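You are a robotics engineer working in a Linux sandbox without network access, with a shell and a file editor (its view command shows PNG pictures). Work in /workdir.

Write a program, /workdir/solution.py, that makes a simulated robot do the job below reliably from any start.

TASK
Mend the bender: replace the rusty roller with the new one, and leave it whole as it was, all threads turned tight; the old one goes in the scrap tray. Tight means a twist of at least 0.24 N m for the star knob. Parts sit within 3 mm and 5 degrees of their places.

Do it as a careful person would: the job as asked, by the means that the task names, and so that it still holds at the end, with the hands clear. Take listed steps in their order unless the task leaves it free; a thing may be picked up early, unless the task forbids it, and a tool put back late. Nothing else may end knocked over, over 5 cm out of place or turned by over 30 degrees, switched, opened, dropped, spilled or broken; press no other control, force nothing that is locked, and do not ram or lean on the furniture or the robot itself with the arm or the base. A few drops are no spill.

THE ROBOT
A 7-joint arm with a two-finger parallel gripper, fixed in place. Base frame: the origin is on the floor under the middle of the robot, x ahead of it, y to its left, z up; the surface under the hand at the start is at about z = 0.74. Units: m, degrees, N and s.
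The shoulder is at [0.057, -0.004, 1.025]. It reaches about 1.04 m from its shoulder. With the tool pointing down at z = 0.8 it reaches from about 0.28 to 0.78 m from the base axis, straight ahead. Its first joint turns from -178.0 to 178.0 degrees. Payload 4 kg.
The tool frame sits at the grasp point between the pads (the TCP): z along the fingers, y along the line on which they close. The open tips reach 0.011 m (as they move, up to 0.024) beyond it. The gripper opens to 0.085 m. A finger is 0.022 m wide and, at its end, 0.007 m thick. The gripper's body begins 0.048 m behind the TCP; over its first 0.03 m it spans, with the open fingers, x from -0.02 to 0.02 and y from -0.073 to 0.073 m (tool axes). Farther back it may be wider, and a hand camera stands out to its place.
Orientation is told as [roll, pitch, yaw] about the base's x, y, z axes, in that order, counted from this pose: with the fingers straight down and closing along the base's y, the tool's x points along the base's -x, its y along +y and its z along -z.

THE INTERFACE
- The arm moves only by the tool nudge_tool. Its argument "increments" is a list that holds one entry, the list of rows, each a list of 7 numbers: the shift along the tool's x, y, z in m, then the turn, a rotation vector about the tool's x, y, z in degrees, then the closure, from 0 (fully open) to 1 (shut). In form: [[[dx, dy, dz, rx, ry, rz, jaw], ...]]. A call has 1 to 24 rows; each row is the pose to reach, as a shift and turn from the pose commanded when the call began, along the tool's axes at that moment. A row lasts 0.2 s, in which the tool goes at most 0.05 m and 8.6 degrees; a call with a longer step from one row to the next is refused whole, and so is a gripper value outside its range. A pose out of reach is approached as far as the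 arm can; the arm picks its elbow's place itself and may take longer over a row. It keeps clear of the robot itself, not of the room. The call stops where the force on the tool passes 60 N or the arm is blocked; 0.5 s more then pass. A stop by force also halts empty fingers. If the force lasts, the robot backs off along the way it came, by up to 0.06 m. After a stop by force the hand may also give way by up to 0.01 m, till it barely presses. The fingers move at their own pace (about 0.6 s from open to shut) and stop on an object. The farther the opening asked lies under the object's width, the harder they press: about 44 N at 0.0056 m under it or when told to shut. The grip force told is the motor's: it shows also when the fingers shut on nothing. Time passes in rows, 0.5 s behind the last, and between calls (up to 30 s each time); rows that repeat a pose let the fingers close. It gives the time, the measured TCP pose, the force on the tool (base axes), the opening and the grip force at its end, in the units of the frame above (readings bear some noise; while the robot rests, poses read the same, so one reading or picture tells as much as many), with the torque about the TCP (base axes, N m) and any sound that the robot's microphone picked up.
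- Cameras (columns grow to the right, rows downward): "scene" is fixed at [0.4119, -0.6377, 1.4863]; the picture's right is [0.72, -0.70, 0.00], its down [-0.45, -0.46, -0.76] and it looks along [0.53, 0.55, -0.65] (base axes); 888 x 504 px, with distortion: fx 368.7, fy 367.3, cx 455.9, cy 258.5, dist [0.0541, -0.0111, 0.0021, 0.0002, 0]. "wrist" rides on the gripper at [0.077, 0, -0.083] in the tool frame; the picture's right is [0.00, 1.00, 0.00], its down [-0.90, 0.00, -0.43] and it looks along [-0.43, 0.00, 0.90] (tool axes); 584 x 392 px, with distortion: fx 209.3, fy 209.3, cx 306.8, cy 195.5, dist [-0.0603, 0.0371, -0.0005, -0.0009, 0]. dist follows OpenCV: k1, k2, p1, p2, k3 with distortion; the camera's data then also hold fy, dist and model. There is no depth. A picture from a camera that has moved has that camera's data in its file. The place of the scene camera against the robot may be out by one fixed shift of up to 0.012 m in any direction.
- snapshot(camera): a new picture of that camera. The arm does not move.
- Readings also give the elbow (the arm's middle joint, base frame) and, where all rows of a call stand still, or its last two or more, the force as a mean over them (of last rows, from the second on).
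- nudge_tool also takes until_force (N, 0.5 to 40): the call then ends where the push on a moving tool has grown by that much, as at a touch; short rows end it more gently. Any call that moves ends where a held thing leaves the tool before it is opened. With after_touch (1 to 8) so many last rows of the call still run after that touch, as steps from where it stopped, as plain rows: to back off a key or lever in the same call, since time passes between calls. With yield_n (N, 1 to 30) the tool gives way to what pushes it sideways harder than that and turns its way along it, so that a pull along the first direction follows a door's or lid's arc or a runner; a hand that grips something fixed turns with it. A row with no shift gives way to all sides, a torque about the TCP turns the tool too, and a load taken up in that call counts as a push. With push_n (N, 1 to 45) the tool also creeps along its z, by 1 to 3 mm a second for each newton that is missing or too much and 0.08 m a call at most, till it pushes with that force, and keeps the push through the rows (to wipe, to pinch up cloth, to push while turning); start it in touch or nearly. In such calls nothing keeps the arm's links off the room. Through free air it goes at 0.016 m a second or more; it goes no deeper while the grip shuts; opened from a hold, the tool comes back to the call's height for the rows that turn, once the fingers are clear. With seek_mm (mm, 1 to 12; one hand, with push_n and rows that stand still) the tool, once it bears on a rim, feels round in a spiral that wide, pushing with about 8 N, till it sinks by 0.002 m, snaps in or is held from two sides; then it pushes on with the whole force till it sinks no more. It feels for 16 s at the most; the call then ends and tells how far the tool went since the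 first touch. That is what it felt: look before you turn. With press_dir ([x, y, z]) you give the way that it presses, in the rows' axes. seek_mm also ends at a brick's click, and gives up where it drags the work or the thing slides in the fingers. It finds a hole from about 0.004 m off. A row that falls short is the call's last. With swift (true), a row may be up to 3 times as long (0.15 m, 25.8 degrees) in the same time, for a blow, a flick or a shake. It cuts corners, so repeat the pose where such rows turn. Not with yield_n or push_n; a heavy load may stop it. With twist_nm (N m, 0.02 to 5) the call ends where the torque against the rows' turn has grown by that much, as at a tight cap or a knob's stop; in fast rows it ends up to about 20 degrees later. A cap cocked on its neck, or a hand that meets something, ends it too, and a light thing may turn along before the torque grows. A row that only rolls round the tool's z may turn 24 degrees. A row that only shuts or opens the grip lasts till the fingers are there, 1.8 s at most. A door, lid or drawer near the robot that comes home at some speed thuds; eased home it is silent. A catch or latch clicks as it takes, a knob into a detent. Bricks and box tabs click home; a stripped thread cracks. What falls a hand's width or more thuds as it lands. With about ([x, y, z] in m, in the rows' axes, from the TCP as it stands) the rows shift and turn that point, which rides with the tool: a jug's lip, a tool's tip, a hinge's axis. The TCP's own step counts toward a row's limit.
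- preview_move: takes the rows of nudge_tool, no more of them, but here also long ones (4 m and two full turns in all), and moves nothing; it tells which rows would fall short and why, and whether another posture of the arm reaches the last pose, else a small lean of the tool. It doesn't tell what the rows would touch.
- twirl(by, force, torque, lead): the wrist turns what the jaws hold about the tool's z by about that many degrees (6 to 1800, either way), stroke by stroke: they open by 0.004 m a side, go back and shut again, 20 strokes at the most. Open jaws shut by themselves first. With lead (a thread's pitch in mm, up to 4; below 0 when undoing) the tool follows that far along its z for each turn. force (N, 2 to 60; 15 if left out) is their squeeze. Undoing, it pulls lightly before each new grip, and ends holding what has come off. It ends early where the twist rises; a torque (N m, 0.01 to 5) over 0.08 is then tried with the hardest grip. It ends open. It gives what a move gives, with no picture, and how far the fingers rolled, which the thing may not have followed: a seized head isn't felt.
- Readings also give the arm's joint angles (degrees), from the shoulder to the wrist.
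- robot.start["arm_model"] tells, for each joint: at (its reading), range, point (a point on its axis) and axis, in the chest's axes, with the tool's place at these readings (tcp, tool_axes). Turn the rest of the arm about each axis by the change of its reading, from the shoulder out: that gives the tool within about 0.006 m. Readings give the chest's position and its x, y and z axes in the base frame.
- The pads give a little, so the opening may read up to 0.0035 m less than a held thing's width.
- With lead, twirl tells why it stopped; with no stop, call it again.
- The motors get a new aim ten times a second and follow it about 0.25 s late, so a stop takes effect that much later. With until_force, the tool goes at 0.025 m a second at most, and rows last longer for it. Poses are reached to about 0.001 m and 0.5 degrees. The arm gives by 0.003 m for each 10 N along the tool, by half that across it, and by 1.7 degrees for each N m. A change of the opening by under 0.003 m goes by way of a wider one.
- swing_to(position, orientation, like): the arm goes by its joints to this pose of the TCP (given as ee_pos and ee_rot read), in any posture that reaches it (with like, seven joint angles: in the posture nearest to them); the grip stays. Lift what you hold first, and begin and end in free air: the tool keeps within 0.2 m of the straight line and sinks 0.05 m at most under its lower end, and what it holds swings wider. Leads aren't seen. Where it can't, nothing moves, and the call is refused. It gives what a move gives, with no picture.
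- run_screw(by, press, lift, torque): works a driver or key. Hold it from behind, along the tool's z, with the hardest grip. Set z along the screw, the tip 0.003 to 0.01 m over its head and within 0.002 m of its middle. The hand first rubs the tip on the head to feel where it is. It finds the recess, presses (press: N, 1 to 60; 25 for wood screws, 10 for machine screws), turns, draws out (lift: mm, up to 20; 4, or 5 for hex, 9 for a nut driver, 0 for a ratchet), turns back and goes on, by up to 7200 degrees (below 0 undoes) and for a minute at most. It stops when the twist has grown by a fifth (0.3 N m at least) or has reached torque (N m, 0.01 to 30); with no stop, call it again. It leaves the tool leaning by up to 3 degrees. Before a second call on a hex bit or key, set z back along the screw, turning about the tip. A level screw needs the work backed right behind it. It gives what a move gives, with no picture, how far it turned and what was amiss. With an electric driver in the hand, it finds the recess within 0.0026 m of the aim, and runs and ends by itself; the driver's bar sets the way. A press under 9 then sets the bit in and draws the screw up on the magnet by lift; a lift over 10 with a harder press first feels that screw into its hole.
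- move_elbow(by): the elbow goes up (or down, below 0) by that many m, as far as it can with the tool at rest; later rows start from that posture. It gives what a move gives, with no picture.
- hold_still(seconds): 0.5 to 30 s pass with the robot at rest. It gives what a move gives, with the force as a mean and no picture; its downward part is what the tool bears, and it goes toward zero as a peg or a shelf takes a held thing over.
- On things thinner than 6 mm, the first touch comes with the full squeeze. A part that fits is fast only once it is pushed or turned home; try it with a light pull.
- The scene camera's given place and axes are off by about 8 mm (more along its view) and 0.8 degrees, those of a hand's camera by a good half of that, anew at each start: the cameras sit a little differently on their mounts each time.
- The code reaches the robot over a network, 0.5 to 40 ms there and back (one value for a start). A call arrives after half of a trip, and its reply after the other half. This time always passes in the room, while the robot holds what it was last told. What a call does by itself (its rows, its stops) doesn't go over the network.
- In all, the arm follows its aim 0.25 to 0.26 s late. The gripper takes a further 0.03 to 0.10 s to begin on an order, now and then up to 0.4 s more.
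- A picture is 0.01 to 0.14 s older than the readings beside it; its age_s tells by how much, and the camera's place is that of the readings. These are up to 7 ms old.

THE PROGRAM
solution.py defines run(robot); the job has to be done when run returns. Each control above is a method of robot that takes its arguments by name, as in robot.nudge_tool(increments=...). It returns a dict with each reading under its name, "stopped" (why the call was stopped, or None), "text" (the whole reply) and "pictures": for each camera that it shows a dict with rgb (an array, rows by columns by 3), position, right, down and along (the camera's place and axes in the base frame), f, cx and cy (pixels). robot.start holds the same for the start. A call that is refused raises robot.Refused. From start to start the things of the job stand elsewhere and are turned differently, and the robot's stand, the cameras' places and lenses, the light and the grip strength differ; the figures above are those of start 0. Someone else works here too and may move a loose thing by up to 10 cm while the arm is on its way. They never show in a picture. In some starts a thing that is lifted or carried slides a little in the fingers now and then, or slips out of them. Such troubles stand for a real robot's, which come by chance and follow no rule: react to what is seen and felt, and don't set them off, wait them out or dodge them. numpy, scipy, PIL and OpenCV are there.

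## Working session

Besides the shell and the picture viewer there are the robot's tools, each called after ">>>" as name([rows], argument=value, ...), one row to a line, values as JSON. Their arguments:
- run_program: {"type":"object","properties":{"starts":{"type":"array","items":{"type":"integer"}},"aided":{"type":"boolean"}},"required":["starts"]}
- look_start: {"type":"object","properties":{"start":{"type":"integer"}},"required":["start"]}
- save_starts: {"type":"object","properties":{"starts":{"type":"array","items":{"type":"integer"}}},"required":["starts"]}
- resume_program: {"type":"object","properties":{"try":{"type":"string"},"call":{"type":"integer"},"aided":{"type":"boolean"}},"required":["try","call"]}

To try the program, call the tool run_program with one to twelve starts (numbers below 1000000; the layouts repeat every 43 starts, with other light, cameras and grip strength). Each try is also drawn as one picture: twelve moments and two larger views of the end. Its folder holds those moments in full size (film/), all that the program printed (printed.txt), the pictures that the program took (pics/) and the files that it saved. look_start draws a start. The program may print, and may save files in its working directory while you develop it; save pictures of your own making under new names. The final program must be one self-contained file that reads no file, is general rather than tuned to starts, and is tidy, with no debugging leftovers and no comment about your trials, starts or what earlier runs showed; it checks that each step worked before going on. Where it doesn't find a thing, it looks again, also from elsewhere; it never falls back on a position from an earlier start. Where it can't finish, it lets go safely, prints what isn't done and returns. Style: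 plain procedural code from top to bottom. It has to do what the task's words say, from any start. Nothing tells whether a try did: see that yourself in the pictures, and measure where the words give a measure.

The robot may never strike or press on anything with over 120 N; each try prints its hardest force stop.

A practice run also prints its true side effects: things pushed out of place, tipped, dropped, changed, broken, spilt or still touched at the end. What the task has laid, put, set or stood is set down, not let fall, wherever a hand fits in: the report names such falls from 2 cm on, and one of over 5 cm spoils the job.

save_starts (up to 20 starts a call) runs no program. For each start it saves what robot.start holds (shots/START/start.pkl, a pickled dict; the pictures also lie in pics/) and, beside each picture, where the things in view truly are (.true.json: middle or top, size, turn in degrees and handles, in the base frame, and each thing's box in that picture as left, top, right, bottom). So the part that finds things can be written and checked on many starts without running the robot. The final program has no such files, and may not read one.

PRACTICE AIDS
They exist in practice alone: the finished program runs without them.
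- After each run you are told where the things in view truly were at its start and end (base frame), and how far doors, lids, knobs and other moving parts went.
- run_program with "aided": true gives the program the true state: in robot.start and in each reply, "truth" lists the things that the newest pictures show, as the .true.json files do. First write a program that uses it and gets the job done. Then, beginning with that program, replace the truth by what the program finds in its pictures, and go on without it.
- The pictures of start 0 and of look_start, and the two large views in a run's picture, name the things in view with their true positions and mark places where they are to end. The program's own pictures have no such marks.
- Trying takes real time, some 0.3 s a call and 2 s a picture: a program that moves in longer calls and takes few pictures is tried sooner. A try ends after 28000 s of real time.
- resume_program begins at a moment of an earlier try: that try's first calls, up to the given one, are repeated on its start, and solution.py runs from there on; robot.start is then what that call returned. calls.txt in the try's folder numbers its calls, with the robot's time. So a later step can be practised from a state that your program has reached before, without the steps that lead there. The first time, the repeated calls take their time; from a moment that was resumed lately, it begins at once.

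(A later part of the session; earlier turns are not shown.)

>>> run_program(starts=[194,195,196,197,198,199,200,201,202,203,204,205])

```text
start 194: the program ran to its end; ended at 917 s after 513 calls; force stops 0; side effects: none; picture: runs/050_start194/film.png
truly, at the start (base frame, m): roller middle [0.638, 0.083, 0.776], turned -90.0 degrees; brass collar middle [0.638, 0.083, 0.799], turned -90.0 degrees; roller middle [0.469, -0.091, 0.756], turned -102.0 degrees; brass collar middle [0.638, -0.033, 0.799], turned -90.0 degrees; bridge bar middle [0.638, 0.025, 0.811], turned -90.0 degrees; star knob middle [0.638, 0.083, 0.827], turned -90.0 degrees; star knob middle [0.638, -0.033, 0.827], turned -90.0 degrees; rusty roller middle [0.638, -0.033, 0.776], turned -90.0 degrees; scrap tray top [0.648, -0.305, 0.744], turned -90.0 degrees; bender crank middle [0.719, 0.054, 0.823], turned to 0.0 degrees (shut 0.0, open 360.0); scrap tray middle [0.648, -0.305, 0.757], turned -90.0 degrees
truly, at the end (base frame, m): roller middle [0.638, 0.083, 0.776], turned -90.0 degrees; brass collar middle [0.638, 0.083, 0.799], turned -90.0 degrees; roller middle [0.638, -0.033, 0.776], turned -102.0 degrees; brass collar middle [0.638, -0.033, 0.799], turned -90.0 degrees; bridge bar middle [0.638, 0.024, 0.811], turned -90.0 degrees; star knob middle [0.638, 0.083, 0.827], turned -123.0 degrees; star knob middle [0.638, -0.033, 0.827], turned 100.0 degrees; rusty roller middle [0.647, -0.304, 0.76], turned -90.0 degrees; scrap tray top [0.648, -0.305, 0.744], turned -90.0 degrees; bender crank middle [0.719, 0.054, 0.823], turned to 0.0 degrees (shut 0.0, open 360.0); scrap tray middle [0.648, -0.305, 0.757], turned -90.0 degrees
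truly, parts that move: bender crank turns from 0 (shut) to 360 (open) degrees: 0 at the start, 0 to 0 on the way, 0 at the end
The bender is mended, and the rusty roller is in the scrap tray.

start 195: the program ran to its end; ended at 895 s after 491 calls; force stops 0; side effects: none; picture: runs/050_start195/film.png
truly, at the start (base frame, m): roller middle [0.638, 0.183, 0.776], turned -90.0 degrees; brass collar middle [0.638, 0.183, 0.799], turned -90.0 degrees; roller middle [0.6, 0.313, 0.756], turned -6.0 degrees; brass collar middle [0.638, 0.067, 0.799], turned -90.0 degrees; bridge bar middle [0.638, 0.125, 0.811], turned -90.0 degrees; star knob middle [0.638, 0.183, 0.827], turned -90.0 degrees; star knob middle [0.638, 0.067, 0.827], turned -90.0 degrees; rusty roller middle [0.638, 0.067, 0.776], turned -90.0 degrees; scrap tray top [0.648, -0.205, 0.744], turned -90.0 degrees; scrap tray middle [0.648, -0.205, 0.757], turned -90.0 degrees; bender leaflet middle [0.852, -0.217, 0.873], turned -98.0 degrees
truly, at the end (base frame, m): roller middle [0.638, 0.183, 0.776], turned -90.0 degrees; brass collar middle [0.638, 0.183, 0.799], turned -90.0 degrees; roller middle [0.638, 0.067, 0.776], turned -6.0 degrees; brass collar middle [0.638, 0.067, 0.799], turned -90.0 degrees; bridge bar middle [0.638, 0.125, 0.811], turned -90.0 degrees; star knob middle [0.638, 0.183, 0.827], turned -158.0 degrees; star knob middle [0.638, 0.067, 0.827], turned -125.0 degrees; rusty roller middle [0.65, -0.202, 0.76], turned -90.0 degrees; scrap tray top [0.648, -0.205, 0.744], turned -90.0 degrees; bender crank middle [0.719, 0.154, 0.823], turned to 0.0 degrees (shut 0.0, open 360.0); scrap tray middle [0.648, -0.205, 0.757], turned -90.0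 degrees
truly, parts that move: bender crank turns from 0 (shut) to 360 (open) degrees: 0 at the start, 0 to 0 on the way, 0 at the end
The bender is mended, and the rusty roller is in the scrap tray.

start 196: the program ran to its end; ended at 876 s after 478 calls; force stops 0; side effects: none; picture: runs/050_start196/film.png
truly, at the start (base frame, m): roller middle [0.638, 0.183, 0.776], turned -90.0 degrees; brass collar middle [0.638, 0.183, 0.799], turned -90.0 degrees; roller middle [0.515, 0.159, 0.756], turned -40.0 degrees; brass collar middle [0.638, 0.067, 0.799], turned -90.0 degrees; bridge bar middle [0.638, 0.125, 0.811], turned -90.0 degrees; star knob middle [0.638, 0.183, 0.827], turned -90.0 degrees; star knob middle [0.638, 0.067, 0.827], turned -90.0 degrees; rusty roller middle [0.638, 0.067, 0.776], turned -90.0 degrees; scrap tray top [0.648, -0.205, 0.744], turned -90.0 degrees; scrap tray middle [0.648, -0.205, 0.757], turned -90.0 degrees
truly, at the end (base frame, m): roller middle [0.638, 0.183, 0.776], turned -90.0 degrees; brass collar middle [0.638, 0.183, 0.799], turned -90.0 degrees; roller middle [0.638, 0.067, 0.776], turned -40.0 degrees; brass collar middle [0.638, 0.067, 0.799], turned -90.0 degrees; bridge bar middle [0.639, 0.125, 0.811], turned -90.0 degrees; star knob middle [0.638, 0.183, 0.827], turned -158.0 degrees; star knob middle [0.638, 0.067, 0.827], turned -154.0 degrees; rusty roller middle [0.648, -0.203, 0.76], turned -90.0 degrees; scrap tray top [0.648, -0.205, 0.744], turned -90.0 degrees; bender crank middle [0.719, 0.154, 0.823], turned to 0.0 degrees (shut 0.0, open 360.0); scrap tray middle [0.648, -0.205, 0.757], turned -90.0 degrees
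truly, parts that move: bender crank turns from 0 (shut) to 360 (open) degrees: 0 at the start, 0 to 0 on the way, 0 at the end
The bender is mended, and the rusty roller is in the scrap tray.

start 197: the program ran to its end; ended at 976 s after 548 calls; force stops 0; side effects: none; picture: runs/050_start197/film.png
truly, at the start (base frame, m): roller middle [0.638, 0.083, 0.776], turned -90.0 degrees; brass collar middle [0.638, 0.083, 0.799], turned -90.0 degrees; roller middle [0.549, 0.115, 0.756], turned -111.0 degrees; brass collar middle [0.638, -0.033, 0.799], turned -90.0 degrees; bridge bar middle [0.638, 0.025, 0.811], turned -90.0 degrees; star knob middle [0.638, 0.083, 0.827], turned -90.0 degrees; star knob middle [0.638, -0.033, 0.827], turned -90.0 degrees; rusty roller middle [0.638, -0.033, 0.776], turned -90.0 degrees; scrap tray top [0.648, -0.305, 0.744], turned -90.0 degrees; bender crank middle [0.719, 0.054, 0.823], turned to 0.0 degrees (shut 0.0, open 360.0)
truly, at the end (base frame, m): roller middle [0.638, 0.083, 0.776], turned -90.0 degrees; brass collar middle [0.638, 0.083, 0.799], turned -90.0 degrees; roller middle [0.638, -0.033, 0.776], turned -160.0 degrees; brass collar middle [0.638, -0.033, 0.799], turned 158.0 degrees; bridge bar middle [0.639, 0.026, 0.811], turned -90.0 degrees; star knob middle [0.638, 0.083, 0.827], turned -130.0 degrees; star knob middle [0.638, -0.033, 0.827], turned -155.0 degrees; rusty roller middle [0.647, -0.306, 0.76], turned -90.0 degrees; scrap tray top [0.648, -0.305, 0.744], turned -90.0 degrees; bender crank middle [0.719, 0.054, 0.823], turned to 0.0 degrees (shut 0.0, open 360.0); scrap tray middle [0.648, -0.305, 0.757], turned -90.0 degrees
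truly, parts that move: bender crank turns from 0 (shut) to 360 (open) degrees: 0 at the start, 0 to 0 on the way, 0 at the end
The bender is mended, and the rusty roller is in the scrap tray.

start 198: the program ran to its end; ended at 1054 s after 591 calls; force stops 0; side effects: none; picture: runs/050_start198/film.png
truly, at the start (base frame, m): roller middle [0.638, -0.017, 0.776], turned -90.0 degrees; brass collar middle [0.638, -0.017, 0.799], turned -90.0 degrees; roller middle [0.552, 0.084, 0.756], turned -110.0 degrees; brass collar middle [0.638, -0.133, 0.799], turned -90.0 degrees; bridge bar middle [0.638, -0.075, 0.811], turned -90.0 degrees; star knob middle [0.638, -0.017, 0.827], turned -90.0 degrees; star knob middle [0.638, -0.133, 0.827], turned -90.0 degrees; rusty roller middle [0.638, -0.133, 0.776], turned -90.0 degrees; scrap tray top [0.648, -0.405, 0.744], turned -90.0 degrees
truly, at the end (base frame, m): roller middle [0.638, -0.017, 0.776], turned -90.0 degrees; brass collar middle [0.638, -0.017, 0.799], turned -90.0 degrees; roller middle [0.638, -0.133, 0.776], turned -111.0 degrees; brass collar middle [0.638, -0.133, 0.799], turned -90.0 degrees; bridge bar middle [0.638, -0.074, 0.811], turned -91.0 degrees; star knob middle [0.638, -0.017, 0.827], turned 96.0 degrees; star knob middle [0.638, -0.133, 0.827], turned 96.0 degrees; rusty roller middle [0.65, -0.404, 0.76], turned -87.0 degrees; scrap tray top [0.648, -0.405, 0.744], turned -90.0 degrees; bender crank middle [0.719, -0.046, 0.823], turned to 0.0 degrees (shut 0.0, open 360.0); scrap tray middle [0.648, -0.405, 0.757], turned -90.0 degrees
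truly, parts that move: bender crank turns from 0 (shut) to 360 (open) degrees: 0 at the start, 0 to 0 on the way, 0 at the end
The bender is mended, and the rusty roller is in the scrap tray.

start 199: the program ran to its end; ended at 914 s after 492 calls; force stops 0; side effects: none; picture: runs/050_start199/film.png
truly, at the start (base frame, m): roller middle [0.638, 0.033, 0.776], turned -90.0 degrees; brass collar middle [0.638, 0.033, 0.799], turned -90.0 degrees; roller middle [0.545, 0.125, 0.756], turned -114.0 degrees; brass collar middle [0.638, -0.083, 0.799], turned -90.0 degrees; bridge bar middle [0.638, -0.025, 0.811], turned -90.0 degrees; star knob middle [0.638, 0.033, 0.827], turned -90.0 degrees; star knob middle [0.638, -0.083, 0.827], turned -90.0 degrees; rusty roller middle [0.638, -0.083, 0.776], turned -90.0 degrees; scrap tray top [0.648, -0.355, 0.744], turned -90.0 degrees
truly, at the end (base frame, m): roller middle [0.638, 0.033, 0.776], turned -90.0 degrees; brass collar middle [0.638, 0.033, 0.799], turned -90.0 degrees; roller middle [0.638, -0.083, 0.776], turned -115.0 degrees; brass collar middle [0.638, -0.083, 0.799], turned -90.0 degrees; bridge bar middle [0.639, -0.024, 0.811], turned -90.0 degrees; star knob middle [0.638, 0.033, 0.827], turned -119.0 degrees; star knob middle [0.638, -0.083, 0.827], turned -125.0 degrees; rusty roller middle [0.648, -0.355, 0.76], turned -90.0 degrees; scrap tray top [0.648, -0.355, 0.744], turned -90.0 degrees; bender crank middle [0.719, 0.004, 0.823], turned to 0.0 degrees (shut 0.0, open 360.0); scrap tray middle [0.648, -0.355, 0.757], turned -90.0 degrees
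truly, parts that move: bender crank turns from 0 (shut) to 360 (open) degrees: 0 at the start, 0 to 0 on the way, 0 at the end
The bender is mended, and the rusty roller is in the scrap tray.

start 200: the program ran to its end; ended at 920 s after 490 calls; force stops 0; side effects: none; picture: runs/050_start200/film.png
truly, at the start (base frame, m): roller middle [0.688, -0.017, 0.776], turned -90.0 degrees; brass collar middle [0.688, -0.017, 0.799], turned -90.0 degrees; roller middle [0.716, 0.119, 0.756], turned 66.0 degrees; brass collar middle [0.688, -0.133, 0.799], turned -90.0 degrees; bridge bar middle [0.688, -0.075, 0.811], turned -90.0 degrees; star knob middle [0.688, -0.017, 0.827], turned -90.0 degrees; star knob middle [0.688, -0.133, 0.827], turned -90.0 degrees; rusty roller middle [0.688, -0.133, 0.776], turned -90.0 degrees; scrap tray top [0.698, -0.405, 0.744], turned -90.0 degrees
truly, at the end (base frame, m): roller middle [0.688, -0.017, 0.776], turned -90.0 degrees; brass collar middle [0.688, -0.017, 0.799], turned -90.0 degrees; roller middle [0.688, -0.133, 0.776], turned 66.0 degrees; brass collar middle [0.688, -0.133, 0.799], turned -90.0 degrees; bridge bar middle [0.688, -0.075, 0.811], turned -90.0 degrees; star knob middle [0.688, -0.017, 0.827], turned -158.0 degrees; star knob middle [0.688, -0.133, 0.827], turned -153.0 degrees; rusty roller middle [0.699, -0.404, 0.76], turned -85.0 degrees; scrap tray top [0.698, -0.405, 0.744], turned -90.0 degrees; bender crank middle [0.769, -0.046, 0.823], turned to 0.0 degrees (shut 0.0, open 360.0); scrap tray middle [0.698, -0.405, 0.757], turned -90.0 degrees
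truly, parts that move: bender crank turns from 0 (shut) to 360 (open) degrees: 0 at the start, 0 to 0 on the way, 0 at the end
The bender is mended, and the rusty roller is in the scrap tray.

start 201: the program ran to its end; ended at 878 s after 486 calls; force stops 0; side effects: none; picture: runs/050_start201/film.png
truly, at the start (base frame, m): roller middle [0.638, 0.183, 0.776], turned -90.0 degrees; brass collar middle [0.638, 0.183, 0.799], turned -90.0 degrees; roller middle [0.409, 0.225, 0.756], turned 142.0 degrees; brass collar middle [0.638, 0.067, 0.799], turned -90.0 degrees; bridge bar middle [0.638, 0.125, 0.811], turned -90.0 degrees; star knob middle [0.638, 0.183, 0.827], turned -90.0 degrees; star knob middle [0.638, 0.067, 0.827], turned -90.0 degrees; rusty roller middle [0.638, 0.067, 0.776], turned -90.0 degrees; scrap tray top [0.648, -0.205, 0.744], turned -90.0 degrees; scrap tray middle [0.648, -0.205, 0.757], turned -90.0 degrees; bender crank middle [0.719, 0.154, 0.823], turned to 0.0 degrees (shut 0.0, open 360.0); bender leaflet middle [0.91, -0.144, 0.873], turned -109.0 degrees
truly, at the end (base frame, m): roller middle [0.638, 0.183, 0.776], turned -90.0 degrees; brass collar middle [0.638, 0.183, 0.799], turned -90.0 degrees; roller middle [0.638, 0.067, 0.776], turned 142.0 degrees; brass collar middle [0.638, 0.067, 0.799], turned -90.0 degrees; bridge bar middle [0.638, 0.125, 0.811], turned -90.0 degrees; star knob middle [0.638, 0.183, 0.827], turned -121.0 degrees; star knob middle [0.638, 0.067, 0.827], turned -117.0 degrees; rusty roller middle [0.648, -0.204, 0.76], turned -90.0 degrees; scrap tray top [0.648, -0.205, 0.744], turned -90.0 degrees; bender crank middle [0.719, 0.154, 0.823], turned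 to 0.0 degrees (shut 0.0, open 360.0); scrap tray middle [0.648, -0.205, 0.757], turned -90.0 degrees
truly, parts that move: bender crank turns from 0 (shut) to 360 (open) degrees: 0 at the start, 0 to 0 on the way, 0 at the end
The bender is mended, and the rusty roller is in the scrap tray.

start 202: the program ran to its end; ended at 923 s after 508 calls; force stops 0; side effects: none; picture: runs/050_start202/film.png
truly, at the start (base frame, m): roller middle [0.688, 0.133, 0.776], turned -90.0 degrees; brass collar middle [0.688, 0.133, 0.799], turned -90.0 degrees; roller middle [0.509, 0.141, 0.756], turned -49.0 degrees; brass collar middle [0.688, 0.017, 0.799], turned -90.0 degrees; bridge bar middle [0.688, 0.075, 0.811], turned -90.0 degrees; star knob middle [0.688, 0.133, 0.827], turned -90.0 degrees; star knob middle [0.688, 0.017, 0.827], turned -90.0 degrees; rusty roller middle [0.688, 0.017, 0.776], turned -90.0 degrees; scrap tray top [0.698, -0.255, 0.744], turned -90.0 degrees; bender crank middle [0.769, 0.104, 0.823], turned to 0.0 degrees (shut 0.0, open 360.0)
truly, at the end (base frame, m): roller middle [0.688, 0.133, 0.776], turned -90.0 degrees; brass collar middle [0.688, 0.133, 0.799], turned -90.0 degrees; roller middle [0.688, 0.017, 0.776], turned -85.0 degrees; brass collar middle [0.688, 0.017, 0.799], turned -90.0 degrees; bridge bar middle [0.689, 0.075, 0.811], turned -90.0 degrees; star knob middle [0.688, 0.133, 0.827], turned -163.0 degrees; star knob middle [0.688, 0.017, 0.827], turned -123.0 degrees; rusty roller middle [0.699, -0.254, 0.76], turned -90.0 degrees; scrap tray top [0.698, -0.255, 0.744], turned -90.0 degrees; bender crank middle [0.769, 0.104, 0.823], turned to 0.0 degrees (shut 0.0, open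 360.0); scrap tray middle [0.698, -0.255, 0.757], turned -90.0 degrees
truly, parts that move: bender crank turns from 0 (shut) to 360 (open) degrees: 0 at the start, 0 to 0 on the way, 0 at the end
The bender is mended, and the rusty roller is in the scrap tray.

start 203: the program ran to its end; ended at 953 s after 523 calls; force stops 0; side effects: none; picture: runs/050_start203/film.png
truly, at the start (base frame, m): roller middle [0.688, 0.133, 0.776], turned -90.0 degrees; roller middle [0.564, 0.254, 0.756], turned 139.0 degrees; brass collar middle [0.688, 0.017, 0.799], turned -90.0 degrees; bridge bar middle [0.688, 0.075, 0.811], turned -90.0 degrees; star knob middle [0.688, 0.133, 0.827], turned -90.0 degrees; star knob middle [0.688, 0.017, 0.827], turned -90.0 degrees; rusty roller middle [0.688, 0.017, 0.776], turned -90.0 degrees; scrap tray top [0.698, -0.255, 0.744], turned -90.0 degrees
truly, at the end (base frame, m): roller middle [0.688, 0.133, 0.776], turned -90.0 degrees; brass collar middle [0.688, 0.133, 0.799], turned -90.0 degrees; roller middle [0.688, 0.017, 0.776], turned 139.0 degrees; brass collar middle [0.688, 0.017, 0.799], turned -90.0 degrees; bridge bar middle [0.689, 0.074, 0.811], turned -90.0 degrees; star knob middle [0.688, 0.133, 0.827], turned -120.0 degrees; star knob middle [0.688, 0.017, 0.827], turned -157.0 degrees; rusty roller middle [0.698, -0.256, 0.76], turned -90.0 degrees; scrap tray top [0.698, -0.255, 0.744], turned -90.0 degrees; bender crank middle [0.769, 0.104, 0.823], turned to 0.0 degrees (shut 0.0, open 360.0); scrap tray middle [0.698, -0.255, 0.757], turned -90.0 degrees
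truly, parts that move: bender crank turns from 0 (shut) to 360 (open) degrees: 0 at the start, 0 to 0 on the way, 0 at the end
The bender is mended, and the rusty roller is in the scrap tray.

start 204: the program ran to its end; ended at 914 s after 509 calls; force stops 0; side effects: none; picture: runs/050_start204/film.png
truly, at the start (base frame, m): roller middle [0.638, 0.083, 0.776], turned -90.0 degrees; brass collar middle [0.638, 0.083, 0.799], turned -90.0 degrees; roller middle [0.469, 0.231, 0.756], turned 134.0 degrees; brass collar middle [0.638, -0.033, 0.799], turned -90.0 degrees; bridge bar middle [0.638, 0.025, 0.811], turned -90.0 degrees; star knob middle [0.638, 0.083, 0.827], turned -90.0 degrees; star knob middle [0.638, -0.033, 0.827], turned -90.0 degrees; rusty roller middle [0.638, -0.033, 0.776], turned -90.0 degrees; scrap tray top [0.648, -0.305, 0.744], turned -90.0 degrees; scrap tray middle [0.648, -0.305, 0.757], turned -90.0 degrees
truly, at the end (base frame, m): roller middle [0.638, 0.083, 0.776], turned -90.0 degrees; brass collar middle [0.638, 0.083, 0.799], turned -90.0 degrees; roller middle [0.638, -0.033, 0.776], turned 134.0 degrees; brass collar middle [0.638, -0.033, 0.799], turned -91.0 degrees; bridge bar middle [0.639, 0.026, 0.811], turned -90.0 degrees; star knob middle [0.638, 0.083, 0.827], turned -156.0 degrees; star knob middle [0.638, -0.033, 0.827], turned -155.0 degrees; rusty roller middle [0.646, -0.307, 0.76], turned -90.0 degrees; scrap tray top [0.648, -0.305, 0.744], turned -90.0 degrees; bender crank middle [0.719, 0.054, 0.823], turned to 0.0 degrees (shut 0.0, open 360.0); scrap tray middle [0.648, -0.305, 0.757], turned -90.0 degrees
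truly, parts that move: bender crank turns from 0 (shut) to 360 (open) degrees: 0 at the start, 0 to 0 on the way, 0 at the end
The bender is mended, and the rusty roller is in the scrap tray.

start 205: the program ran to its end; ended at 971 s after 546 calls; force stops 0; side effects: none; picture: runs/050_start205/film.png
truly, at the start (base frame, m): roller middle [0.638, 0.183, 0.776], turned -90.0 degrees; brass collar middle [0.638, 0.183, 0.799], turned -90.0 degrees; roller middle [0.683, 0.338, 0.756], turned 71.0 degrees; brass collar middle [0.638, 0.067, 0.799], turned -90.0 degrees; bridge bar middle [0.638, 0.125, 0.811], turned -90.0 degrees; star knob middle [0.638, 0.183, 0.827], turned -90.0 degrees; star knob middle [0.638, 0.067, 0.827], turned -90.0 degrees; rusty roller middle [0.638, 0.067, 0.776], turned -90.0 degrees; scrap tray top [0.648, -0.205, 0.744], turned -90.0 degrees; bender crank middle [0.719, 0.154, 0.823], turned to 0.0 degrees (shut 0.0, open 360.0)
truly, at the end (base frame, m): roller middle [0.638, 0.183, 0.776], turned -90.0 degrees; brass collar middle [0.638, 0.183, 0.799], turned -90.0 degrees; roller middle [0.638, 0.067, 0.776], turned 82.0 degrees; brass collar middle [0.638, 0.067, 0.799], turned -90.0 degrees; bridge bar middle [0.639, 0.125, 0.811], turned -90.0 degrees; star knob middle [0.638, 0.183, 0.827], turned 167.0 degrees; star knob middle [0.638, 0.067, 0.827], turned -120.0 degrees; rusty roller middle [0.65, -0.204, 0.76], turned -90.0 degrees; scrap tray top [0.648, -0.205, 0.744], turned -90.0 degrees; bender crank middle [0.719, 0.154, 0.823], turned to 0.0 degrees (shut 0.0, open 360.0); scrap tray middle [0.648, -0.205, 0.757], turned -90.0 degrees
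truly, parts that move: bender crank turns from 0 (shut) to 360 (open) degrees: 0 at the start, 0 to 0 on the way, 0 at the end
The bender is mended, and the rusty roller is in the scrap tray.
```

```bash
cd /workdir && for d in runs/050_start*; do echo -n "${d#runs/050_start}:$(ls $d/pics/*.png | wc -l) "; done; echo; cat > sheet.py <<'E'
import cv2,numpy as np,glob,sys
fs=sorted(glob.glob(sys.argv[1]+'/pics/*_wrist.png'))[int(sys.argv[2]):int(sys.argv[3])]
ims=[]
for f in fs:
    im=cv2.resize(cv2.imread(f)[:330],(232,131),interpolation=cv2.INTER_AREA); cv2.putText(im,f.split('/')[-1][:3],(3,14),0,0.45,(0,0,255),1); ims.append(im)
while len(ims)%6: ims.append(ims[0]*0)
cv2.imwrite('v/sheet.png',np.vstack([np.hstack(ims[i:i+6]) for i in range(0,len(ims),6)]))
E
python3 sheet.py runs/050_start198 12 60
```

```text
194:41 195:43 196:41 197:55 198:49 199:41 200:41 201:41 202:45 203:41 204:41 205:48 
```

View /workdir/v/sheet.png

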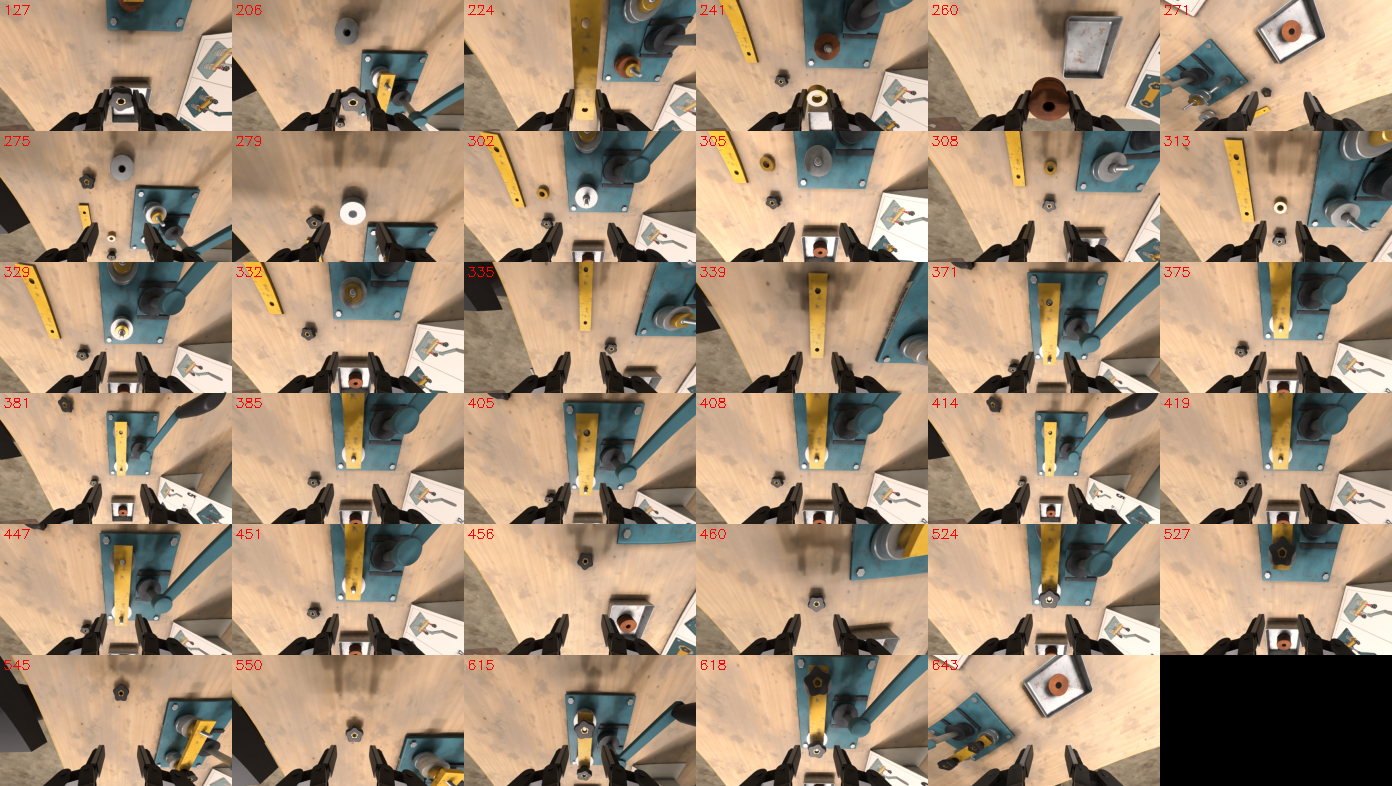

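```bash
cd /workdir && python3 - <<'E'
import cv2,numpy as np
d='runs/050_start198/pics/'
ims=[]
for n in ('371','405','447','375','408','451'):
    im=cv2.resize(cv2.imread(d+n+'_wrist.png')[:270,150:330],None,fx=1.4,fy=1.4,interpolation=cv2.INTER_CUBIC); cv2.putText(im,n,(3,14),0,0.5,(0,0,255),1); ims.append(im)
cv2.imwrite('v/sheet.png',np.hstack(ims))
E
sed -n 305,345p runs/050_start198/calls.txt | awk '{printf "%s:%s%s ", $1,$2,($4=="snapshot"?"*":"")}'
```

```text
305:556.6 306:558.1 307:559.2 308:560.3 309:561.4 310:566.5 311:567.4 312:568.5 313:569.6 314:578.9 315:579.8 316:580.9 317:582.0 318:582.8 319:583.9 320:584.6 321:585.8 322:586.7 323:588.0 324:589.6 325:590.3 326:590.3* 327:592.0 328:593.3 329:594.0 330:594.1* 331:599.2 332:601.3 333:603.5 334:604.9 335:605.6 336:605.6* 337:606.7 338:608.4 339:609.1 340:609.1* 341:618.0 342:619.7 343:622.6 344:623.5 345:625.4 
```

View /workdir/v/sheet.png

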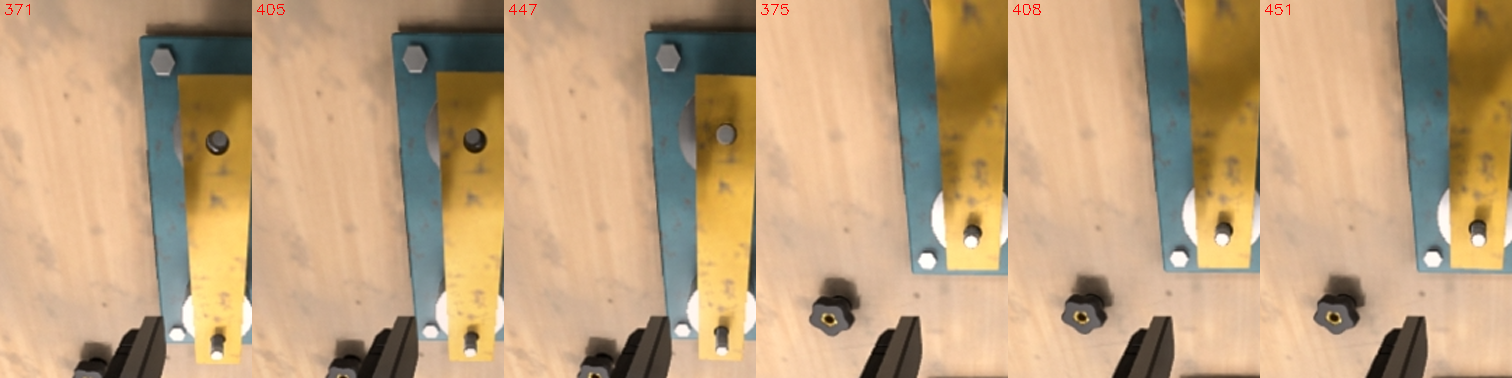

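```bash
cd /workdir && python3 sheet.py runs/050_start197 14 44
```

```text
(no output)
```

View /workdir/v/sheet.png

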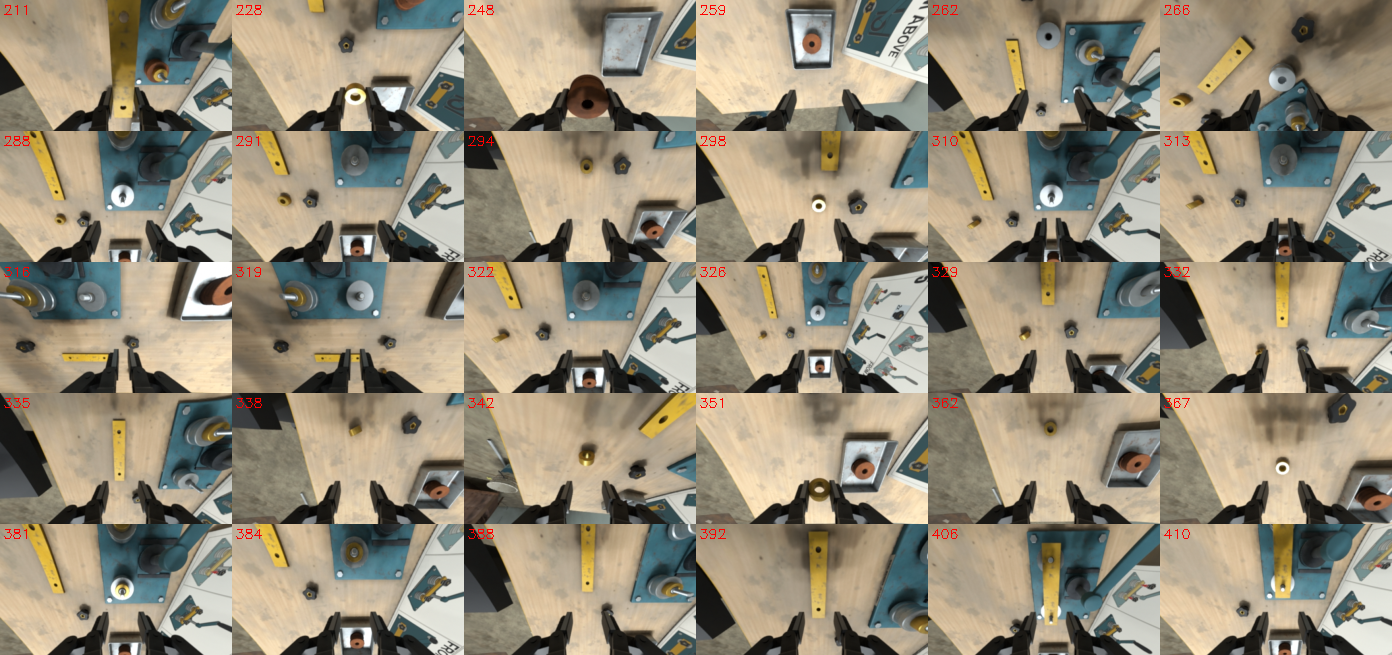

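>>> run_program(starts=[206,207,208,209,210,211,212,213,214,215,216,217])

```text
start 206: the program ran to its end; ended at 926 s after 496 calls; force stops 0; side effects: none; picture: runs/051_start206/film.png
truly, at the start (base frame, m): roller middle [0.638, 0.283, 0.776], turned -90.0 degrees; brass collar middle [0.638, 0.283, 0.799], turned -90.0 degrees; roller middle [0.526, 0.414, 0.756], turned 83.0 degrees; brass collar middle [0.638, 0.167, 0.799], turned -90.0 degrees; bridge bar middle [0.638, 0.225, 0.811], turned -90.0 degrees; star knob middle [0.638, 0.283, 0.827], turned -90.0 degrees; star knob middle [0.638, 0.167, 0.827], turned -90.0 degrees; rusty roller middle [0.638, 0.167, 0.776], turned -90.0 degrees; scrap tray top [0.648, -0.105, 0.744], turned -90.0 degrees; scrap tray middle [0.648, -0.105, 0.757], turned -90.0 degrees
truly, at the end (base frame, m): roller middle [0.638, 0.283, 0.776], turned -90.0 degrees; brass collar middle [0.638, 0.283, 0.799], turned -90.0 degrees; roller middle [0.638, 0.167, 0.776], turned 83.0 degrees; brass collar middle [0.638, 0.167, 0.799], turned -90.0 degrees; bridge bar middle [0.638, 0.226, 0.811], turned -90.0 degrees; star knob middle [0.638, 0.283, 0.827], turned 132.0 degrees; star knob middle [0.638, 0.167, 0.827], turned -117.0 degrees; rusty roller middle [0.648, -0.104, 0.76], turned -89.0 degrees; scrap tray top [0.648, -0.105, 0.744], turned -90.0 degrees; bender crank middle [0.719, 0.254, 0.823], turned to 0.0 degrees (shut 0.0, open 360.0); scrap tray middle [0.648, -0.105, 0.757], turned -90.0 degrees
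truly, parts that move: bender crank turns from 0 (shut) to 360 (open) degrees: 0 at the start, 0 to 0 on the way, 0 at the end
The bender is mended, and the rusty roller is in the scrap tray.

start 207: the program ran to its end; ended at 1010 s after 552 calls; force stops 0; side effects: none; picture: runs/051_start207/film.png
truly, at the start (base frame, m): roller middle [0.638, -0.017, 0.776], turned -90.0 degrees; brass collar middle [0.638, -0.017, 0.799], turned -90.0 degrees; roller middle [0.68, 0.169, 0.756], turned -135.0 degrees; brass collar middle [0.638, -0.133, 0.799], turned -90.0 degrees; bridge bar middle [0.638, -0.075, 0.811], turned -90.0 degrees; star knob middle [0.638, -0.017, 0.827], turned -90.0 degrees; star knob middle [0.638, -0.133, 0.827], turned -90.0 degrees; rusty roller middle [0.638, -0.133, 0.776], turned -90.0 degrees; scrap tray top [0.648, -0.405, 0.744], turned -90.0 degrees
truly, at the end (base frame, m): roller middle [0.638, -0.017, 0.776], turned -90.0 degrees; brass collar middle [0.638, -0.017, 0.799], turned -90.0 degrees; roller middle [0.638, -0.133, 0.776], turned -135.0 degrees; brass collar middle [0.638, -0.133, 0.799], turned -29.0 degrees; bridge bar middle [0.638, -0.075, 0.811], turned -90.0 degrees; star knob middle [0.638, -0.017, 0.827], turned -159.0 degrees; star knob middle [0.638, -0.133, 0.827], turned 93.0 degrees; rusty roller middle [0.649, -0.404, 0.76], turned -87.0 degrees; scrap tray top [0.648, -0.405, 0.744], turned -90.0 degrees; bender crank middle [0.719, -0.046, 0.823], turned to 0.0 degrees (shut 0.0, open 360.0); scrap tray middle [0.648, -0.405, 0.757], turned -90.0 degrees
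truly, parts that move: bender crank turns from 0 (shut) to 360 (open) degrees: 0 at the start, 0 to 0 on the way, 0 at the end
The bender is mended, and the rusty roller is in the scrap tray.

start 208: the program ran to its end; ended at 901 s after 489 calls; force stops 0; side effects: none; picture: runs/051_start208/film.png
truly, at the start (base frame, m): roller middle [0.688, 0.133, 0.776], turned -90.0 degrees; brass collar middle [0.688, 0.133, 0.799], turned -90.0 degrees; roller middle [0.719, 0.251, 0.756], turned 87.0 degrees; brass collar middle [0.688, 0.017, 0.799], turned -90.0 degrees; bridge bar middle [0.688, 0.075, 0.811], turned -90.0 degrees; star knob middle [0.688, 0.133, 0.827], turned -90.0 degrees; star knob middle [0.688, 0.017, 0.827], turned -90.0 degrees; rusty roller middle [0.688, 0.017, 0.776], turned -90.0 degrees; scrap tray top [0.698, -0.255, 0.744], turned -90.0 degrees
truly, at the end (base frame, m): roller middle [0.688, 0.133, 0.776], turned -90.0 degrees; brass collar middle [0.688, 0.133, 0.799], turned -90.0 degrees; roller middle [0.688, 0.017, 0.776], turned 127.0 degrees; brass collar middle [0.688, 0.017, 0.799], turned -90.0 degrees; bridge bar middle [0.689, 0.076, 0.811], turned -90.0 degrees; star knob middle [0.688, 0.133, 0.827], turned -117.0 degrees; star knob middle [0.688, 0.017, 0.827], turned -121.0 degrees; rusty roller middle [0.699, -0.255, 0.76], turned -90.0 degrees; scrap tray top [0.698, -0.255, 0.744], turned -90.0 degrees; bender crank middle [0.769, 0.104, 0.823], turned to 0.0 degrees (shut 0.0, open 360.0); scrap tray middle [0.698, -0.255, 0.757], turned -90.0 degrees
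truly, parts that move: bender crank turns from 0 (shut) to 360 (open) degrees: 0 at the start, 0 to 0 on the way, 0 at the end
The bender is mended, and the rusty roller is in the scrap tray.

start 209: the program ran to its end; ended at 926 s after 497 calls; force stops 0; side effects: none; picture: runs/051_start209/film.png
truly, at the start (base frame, m): roller middle [0.688, 0.133, 0.776], turned -90.0 degrees; brass collar middle [0.688, 0.133, 0.799], turned -90.0 degrees; roller middle [0.522, -0.016, 0.756], turned 35.0 degrees; brass collar middle [0.688, 0.017, 0.799], turned -90.0 degrees; bridge bar middle [0.688, 0.075, 0.811], turned -90.0 degrees; star knob middle [0.688, 0.133, 0.827], turned -90.0 degrees; star knob middle [0.688, 0.017, 0.827], turned -90.0 degrees; rusty roller middle [0.688, 0.017, 0.776], turned -90.0 degrees; scrap tray top [0.698, -0.255, 0.744], turned -90.0 degrees; bender crank middle [0.769, 0.104, 0.823], turned to 0.0 degrees (shut 0.0, open 360.0)
truly, at the end (base frame, m): roller middle [0.688, 0.133, 0.776], turned -90.0 degrees; brass collar middle [0.688, 0.133, 0.799], turned -90.0 degrees; roller middle [0.688, 0.017, 0.776], turned 36.0 degrees; brass collar middle [0.688, 0.017, 0.799], turned -91.0 degrees; bridge bar middle [0.689, 0.075, 0.811], turned -90.0 degrees; star knob middle [0.688, 0.133, 0.827], turned -157.0 degrees; star knob middle [0.688, 0.017, 0.827], turned -155.0 degrees; rusty roller middle [0.698, -0.255, 0.76], turned -90.0 degrees; scrap tray top [0.698, -0.255, 0.744], turned -90.0 degrees; bender crank middle [0.769, 0.104, 0.823], turned to 0.0 degrees (shut 0.0, open 360.0); scrap tray middle [0.698, -0.255, 0.757], turned -90.0 degrees
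truly, parts that move: bender crank turns from 0 (shut) to 360 (open) degrees: 0 at the start, 0 to 0 on the way, 0 at the end
The bender is mended, and the rusty roller is in the scrap tray.

start 210: the program ran to its end; ended at 962 s after 524 calls; force stops 0; side effects: none; picture: runs/051_start210/film.png
truly, at the start (base frame, m): roller middle [0.688, 0.033, 0.776], turned -90.0 degrees; brass collar middle [0.688, 0.033, 0.799], turned -90.0 degrees; roller middle [0.711, 0.334, 0.756], turned 145.0 degrees; brass collar middle [0.688, -0.083, 0.799], turned -90.0 degrees; bridge bar middle [0.688, -0.025, 0.811], turned -90.0 degrees; star knob middle [0.688, 0.033, 0.827], turned -90.0 degrees; star knob middle [0.688, -0.083, 0.827], turned -90.0 degrees; rusty roller middle [0.688, -0.083, 0.776], turned -90.0 degrees; scrap tray top [0.698, -0.355, 0.744], turned -90.0 degrees; bender crank middle [0.769, 0.004, 0.823], turned to 0.0 degrees (shut 0.0, open 360.0)
truly, at the end (base frame, m): roller middle [0.688, 0.033, 0.776], turned -90.0 degrees; brass collar middle [0.688, 0.033, 0.799], turned -90.0 degrees; roller middle [0.688, -0.083, 0.776], turned -163.0 degrees; brass collar middle [0.688, -0.083, 0.799], turned -90.0 degrees; bridge bar middle [0.687, -0.024, 0.811], turned -90.0 degrees; star knob middle [0.688, 0.033, 0.827], turned -119.0 degrees; star knob middle [0.688, -0.083, 0.827], turned -122.0 degrees; rusty roller middle [0.698, -0.356, 0.76], turned -87.0 degrees; scrap tray top [0.698, -0.355, 0.744], turned -90.0 degrees; bender crank middle [0.769, 0.004, 0.823], turned to 0.0 degrees (shut 0.0, open 360.0); scrap tray middle [0.698, -0.355, 0.757], turned -90.0 degrees
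truly, parts that move: bender crank turns from 0 (shut) to 360 (open) degrees: 0 at the start, 0 to 0 on the way, 0 at the end
The bender is mended, and the rusty roller is in the scrap tray.

start 211: the program ran to its end; ended at 960 s after 527 calls; force stops 0; side effects: none; picture: runs/051_start211/film.png
truly, at the start (base frame, m): roller middle [0.688, 0.033, 0.776], turned -90.0 degrees; brass collar middle [0.688, 0.033, 0.799], turned -90.0 degrees; roller middle [0.716, 0.23, 0.756], turned 53.0 degrees; brass collar middle [0.688, -0.083, 0.799], turned -90.0 degrees; bridge bar middle [0.688, -0.025, 0.811], turned -90.0 degrees; star knob middle [0.688, 0.033, 0.827], turned -90.0 degrees; star knob middle [0.688, -0.083, 0.827], turned -90.0 degrees; rusty roller middle [0.688, -0.083, 0.776], turned -90.0 degrees; scrap tray top [0.698, -0.355, 0.744], turned -90.0 degrees; bender crank middle [0.769, 0.004, 0.823], turned to 0.0 degrees (shut 0.0, open 360.0)
truly, at the end (base frame, m): roller middle [0.688, 0.033, 0.776], turned -90.0 degrees; brass collar middle [0.688, 0.033, 0.799], turned -90.0 degrees; roller middle [0.688, -0.083, 0.776], turned 47.0 degrees; brass collar middle [0.688, -0.083, 0.799], turned -90.0 degrees; bridge bar middle [0.689, -0.025, 0.811], turned -90.0 degrees; star knob middle [0.688, 0.033, 0.827], turned -153.0 degrees; star knob middle [0.688, -0.083, 0.827], turned -126.0 degrees; rusty roller middle [0.701, -0.356, 0.76], turned -87.0 degrees; scrap tray top [0.698, -0.355, 0.744], turned -90.0 degrees; bender crank middle [0.769, 0.004, 0.823], turned to 0.0 degrees (shut 0.0, open 360.0); scrap tray middle [0.698, -0.355, 0.757], turned -90.0 degrees
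truly, parts that move: bender crank turns from 0 (shut) to 360 (open) degrees: 0 at the start, 0 to 0 on the way, 0 at the end
The bender is mended, and the rusty roller is in the scrap tray.

start 212: the program ran to its end; ended at 1079 s after 581 calls; force stops 0; side effects: none; picture: runs/051_start212/film.png
truly, at the start (base frame, m): roller middle [0.439, -0.463, 0.776], turned -135.0 degrees; brass collar middle [0.439, -0.463, 0.799], turned -135.0 degrees; roller middle [0.625, -0.463, 0.756], turned 75.0 degrees; brass collar middle [0.357, -0.545, 0.799], turned -135.0 degrees; bridge bar middle [0.398, -0.504, 0.811], turned -135.0 degrees; star knob middle [0.439, -0.463, 0.827], turned -135.0 degrees; star knob middle [0.357, -0.545, 0.827], turned -135.0 degrees; rusty roller middle [0.357, -0.545, 0.776], turned -135.0 degrees; scrap tray top [0.172, -0.745, 0.744], turned -135.0 degrees
truly, at the end (base frame, m): roller middle [0.439, -0.463, 0.776], turned -135.0 degrees; brass collar middle [0.439, -0.463, 0.799], turned -135.0 degrees; roller middle [0.357, -0.545, 0.776], turned 6.0 degrees; brass collar middle [0.357, -0.545, 0.799], turned -135.0 degrees; bridge bar middle [0.399, -0.504, 0.811], turned -135.0 degrees; star knob middle [0.439, -0.463, 0.827], turned 16.0 degrees; star knob middle [0.357, -0.545, 0.827], turned 154.0 degrees; rusty roller middle [0.174, -0.744, 0.76], turned -132.0 degrees; scrap tray top [0.172, -0.745, 0.744], turned -135.0 degrees; bender crank middle [0.476, -0.541, 0.823], turned to 0.0 degrees (shut 0.0, open 360.0); scrap tray middle [0.172, -0.745, 0.757], turned -135.0 degrees
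truly, parts that move: bender crank turns from 0 (shut) to 360 (open) degrees: 0 at the start, 0 to 0 on the way, 0 at the end
The bender is mended, and the rusty roller is in the scrap tray.

start 213: the program ran to its end; ended at 884 s after 481 calls; force stops 0; side effects: none; picture: runs/051_start213/film.png
truly, at the start (base frame, m): roller middle [0.638, 0.183, 0.776], turned -90.0 degrees; brass collar middle [0.638, 0.183, 0.799], turned -90.0 degrees; roller middle [0.504, 0.201, 0.756], turned -176.0 degrees; brass collar middle [0.638, 0.067, 0.799], turned -90.0 degrees; bridge bar middle [0.638, 0.125, 0.811], turned -90.0 degrees; star knob middle [0.638, 0.183, 0.827], turned -90.0 degrees; star knob middle [0.638, 0.067, 0.827], turned -90.0 degrees; rusty roller middle [0.638, 0.067, 0.776], turned -90.0 degrees; scrap tray top [0.648, -0.205, 0.744], turned -90.0 degrees; scrap tray middle [0.648, -0.205, 0.757], turned -90.0 degrees
truly, at the end (base frame, m): roller middle [0.638, 0.183, 0.776], turned -90.0 degrees; brass collar middle [0.638, 0.183, 0.799], turned -90.0 degrees; roller middle [0.638, 0.067, 0.776], turned -176.0 degrees; brass collar middle [0.638, 0.067, 0.799], turned -94.0 degrees; bridge bar middle [0.639, 0.126, 0.811], turned -90.0 degrees; star knob middle [0.638, 0.183, 0.827], turned -119.0 degrees; star knob middle [0.638, 0.067, 0.827], turned -153.0 degrees; rusty roller middle [0.65, -0.206, 0.76], turned -88.0 degrees; scrap tray top [0.648, -0.205, 0.744], turned -90.0 degrees; bender crank middle [0.719, 0.154, 0.823], turned to 0.0 degrees (shut 0.0, open 360.0); scrap tray middle [0.648, -0.205, 0.757], turned -90.0 degrees
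truly, parts that move: bender crank turns from 0 (shut) to 360 (open) degrees: 0 at the start, 0 to 0 on the way, 0 at the end
The bender is mended, and the rusty roller is in the scrap tray.

start 214: the program ran to its end; ended at 920 s after 505 calls; force stops 0; side effects: none; picture: runs/051_start214/film.png
truly, at the start (base frame, m): roller middle [0.688, 0.083, 0.776], turned -90.0 degrees; brass collar middle [0.688, 0.083, 0.799], turned -90.0 degrees; roller middle [0.696, 0.278, 0.756], turned 169.0 degrees; bridge bar middle [0.688, 0.025, 0.811], turned -90.0 degrees; star knob middle [0.688, 0.083, 0.827], turned -90.0 degrees; star knob middle [0.688, -0.033, 0.827], turned -90.0 degrees; rusty roller middle [0.688, -0.033, 0.776], turned -90.0 degrees; scrap tray top [0.698, -0.305, 0.744], turned -90.0 degrees
truly, at the end (base frame, m): roller middle [0.688, 0.083, 0.776], turned -90.0 degrees; brass collar middle [0.688, 0.083, 0.799], turned -90.0 degrees; roller middle [0.688, -0.033, 0.776], turned -172.0 degrees; brass collar middle [0.688, -0.033, 0.799], turned -86.0 degrees; bridge bar middle [0.687, 0.026, 0.811], turned -90.0 degrees; star knob middle [0.688, 0.083, 0.827], turned -121.0 degrees; star knob middle [0.688, -0.033, 0.827], turned -154.0 degrees; rusty roller middle [0.699, -0.305, 0.76], turned -92.0 degrees; scrap tray top [0.698, -0.305, 0.744], turned -90.0 degrees; bender crank middle [0.769, 0.054, 0.823], turned to 0.0 degrees (shut 0.0, open 360.0); scrap tray middle [0.698, -0.305, 0.757], turned -90.0 degrees
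truly, parts that move: bender crank turns from 0 (shut) to 360 (open) degrees: 0 at the start, 0 to 0 on the way, 0 at the end
The bender is mended, and the rusty roller is in the scrap tray.

start 215: the program ran to its end; ended at 914 s after 504 calls; force stops 0; side effects: none; picture: runs/051_start215/film.png
truly, at the start (base frame, m): roller middle [0.688, 0.083, 0.776], turned -90.0 degrees; brass collar middle [0.688, 0.083, 0.799], turned -90.0 degrees; roller middle [0.58, 0.256, 0.756], turned -32.0 degrees; brass collar middle [0.688, -0.033, 0.799], turned -90.0 degrees; bridge bar middle [0.688, 0.025, 0.811], turned -90.0 degrees; star knob middle [0.688, 0.083, 0.827], turned -90.0 degrees; star knob middle [0.688, -0.033, 0.827], turned -90.0 degrees; rusty roller middle [0.688, -0.033, 0.776], turned -90.0 degrees; scrap tray top [0.698, -0.305, 0.744], turned -90.0 degrees; bender crank middle [0.769, 0.054, 0.823], turned to 0.0 degrees (shut 0.0, open 360.0)
truly, at the end (base frame, m): roller middle [0.688, 0.083, 0.776], turned -90.0 degrees; brass collar middle [0.688, 0.083, 0.799], turned -90.0 degrees; roller middle [0.688, -0.033, 0.776], turned -32.0 degrees; brass collar middle [0.688, -0.033, 0.799], turned -91.0 degrees; bridge bar middle [0.689, 0.026, 0.811], turned -90.0 degrees; star knob middle [0.688, 0.083, 0.827], turned -116.0 degrees; star knob middle [0.688, -0.033, 0.827], turned -116.0 degrees; rusty roller middle [0.698, -0.303, 0.76], turned -88.0 degrees; scrap tray top [0.698, -0.305, 0.744], turned -90.0 degrees; bender crank middle [0.769, 0.054, 0.823], turned to 0.0 degrees (shut 0.0, open 360.0); scrap tray middle [0.698, -0.305, 0.757], turned -90.0 degrees
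truly, parts that move: bender crank turns from 0 (shut) to 360 (open) degrees: 0 at the start, 0 to 0 on the way, 0 at the end
The bender is mended, and the rusty roller is in the scrap tray.

start 216: the program ran to its end; ended at 892 s after 483 calls; force stops 0; side effects: none; picture: runs/051_start216/film.png
truly, at the start (base frame, m): roller middle [0.638, 0.083, 0.776], turned -90.0 degrees; brass collar middle [0.638, 0.083, 0.799], turned -90.0 degrees; roller middle [0.44, 0.086, 0.756], turned 116.0 degrees; brass collar middle [0.638, -0.033, 0.799], turned -90.0 degrees; bridge bar middle [0.638, 0.025, 0.811], turned -90.0 degrees; star knob middle [0.638, 0.083, 0.827], turned -90.0 degrees; star knob middle [0.638, -0.033, 0.827], turned -90.0 degrees; rusty roller middle [0.638, -0.033, 0.776], turned -90.0 degrees; scrap tray top [0.648, -0.305, 0.744], turned -90.0 degrees; scrap tray middle [0.648, -0.305, 0.757], turned -90.0 degrees
truly, at the end (base frame, m): roller middle [0.638, 0.083, 0.776], turned -90.0 degrees; brass collar middle [0.638, 0.083, 0.799], turned -90.0 degrees; roller middle [0.638, -0.033, 0.776], turned 116.0 degrees; brass collar middle [0.638, -0.033, 0.799], turned -90.0 degrees; bridge bar middle [0.639, 0.025, 0.811], turned -90.0 degrees; star knob middle [0.638, 0.083, 0.827], turned -156.0 degrees; star knob middle [0.638, -0.033, 0.827], turned -118.0 degrees; rusty roller middle [0.648, -0.306, 0.76], turned -90.0 degrees; scrap tray top [0.648, -0.305, 0.744], turned -90.0 degrees; bender crank middle [0.719, 0.054, 0.823], turned to 0.0 degrees (shut 0.0, open 360.0); scrap tray middle [0.648, -0.305, 0.757], turned -90.0 degrees
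truly, parts that move: bender crank turns from 0 (shut) to 360 (open) degrees: 0 at the start, 0 to 0 on the way, 0 at the end
The bender is mended, and the rusty roller is in the scrap tray.

start 217: the program ran to its end; ended at 878 s after 495 calls; force stops 0; side effects: none; picture: runs/051_start217/film.png
truly, at the start (base frame, m): roller middle [0.638, 0.083, 0.776], turned -90.0 degrees; brass collar middle [0.638, 0.083, 0.799], turned -90.0 degrees; roller middle [0.57, 0.226, 0.756], turned -134.0 degrees; brass collar middle [0.638, -0.033, 0.799], turned -90.0 degrees; bridge bar middle [0.638, 0.025, 0.811], turned -90.0 degrees; star knob middle [0.638, 0.083, 0.827], turned -90.0 degrees; star knob middle [0.638, -0.033, 0.827], turned -90.0 degrees; rusty roller middle [0.638, -0.033, 0.776], turned -90.0 degrees; scrap tray top [0.648, -0.305, 0.744], turned -90.0 degrees; scrap tray middle [0.648, -0.305, 0.757], turned -90.0 degrees
truly, at the end (base frame, m): roller middle [0.638, 0.083, 0.776], turned -90.0 degrees; brass collar middle [0.638, 0.083, 0.799], turned -90.0 degrees; roller middle [0.638, -0.033, 0.776], turned -134.0 degrees; brass collar middle [0.638, -0.033, 0.799], turned -90.0 degrees; bridge bar middle [0.639, 0.025, 0.811], turned -90.0 degrees; star knob middle [0.638, 0.083, 0.827], turned -154.0 degrees; star knob middle [0.638, -0.033, 0.827], turned -156.0 degrees; rusty roller middle [0.65, -0.304, 0.76], turned -90.0 degrees; scrap tray top [0.648, -0.305, 0.744], turned -90.0 degrees; bender crank middle [0.719, 0.054, 0.823], turned to 0.0 degrees (shut 0.0, open 360.0); scrap tray middle [0.648, -0.305, 0.757], turned -90.0 degrees
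truly, parts that move: bender crank turns from 0 (shut) to 360 (open) degrees: 0 at the start, 0 to 0 on the way, 0 at the end
The bender is mended, and the rusty roller is in the scrap tray.
```

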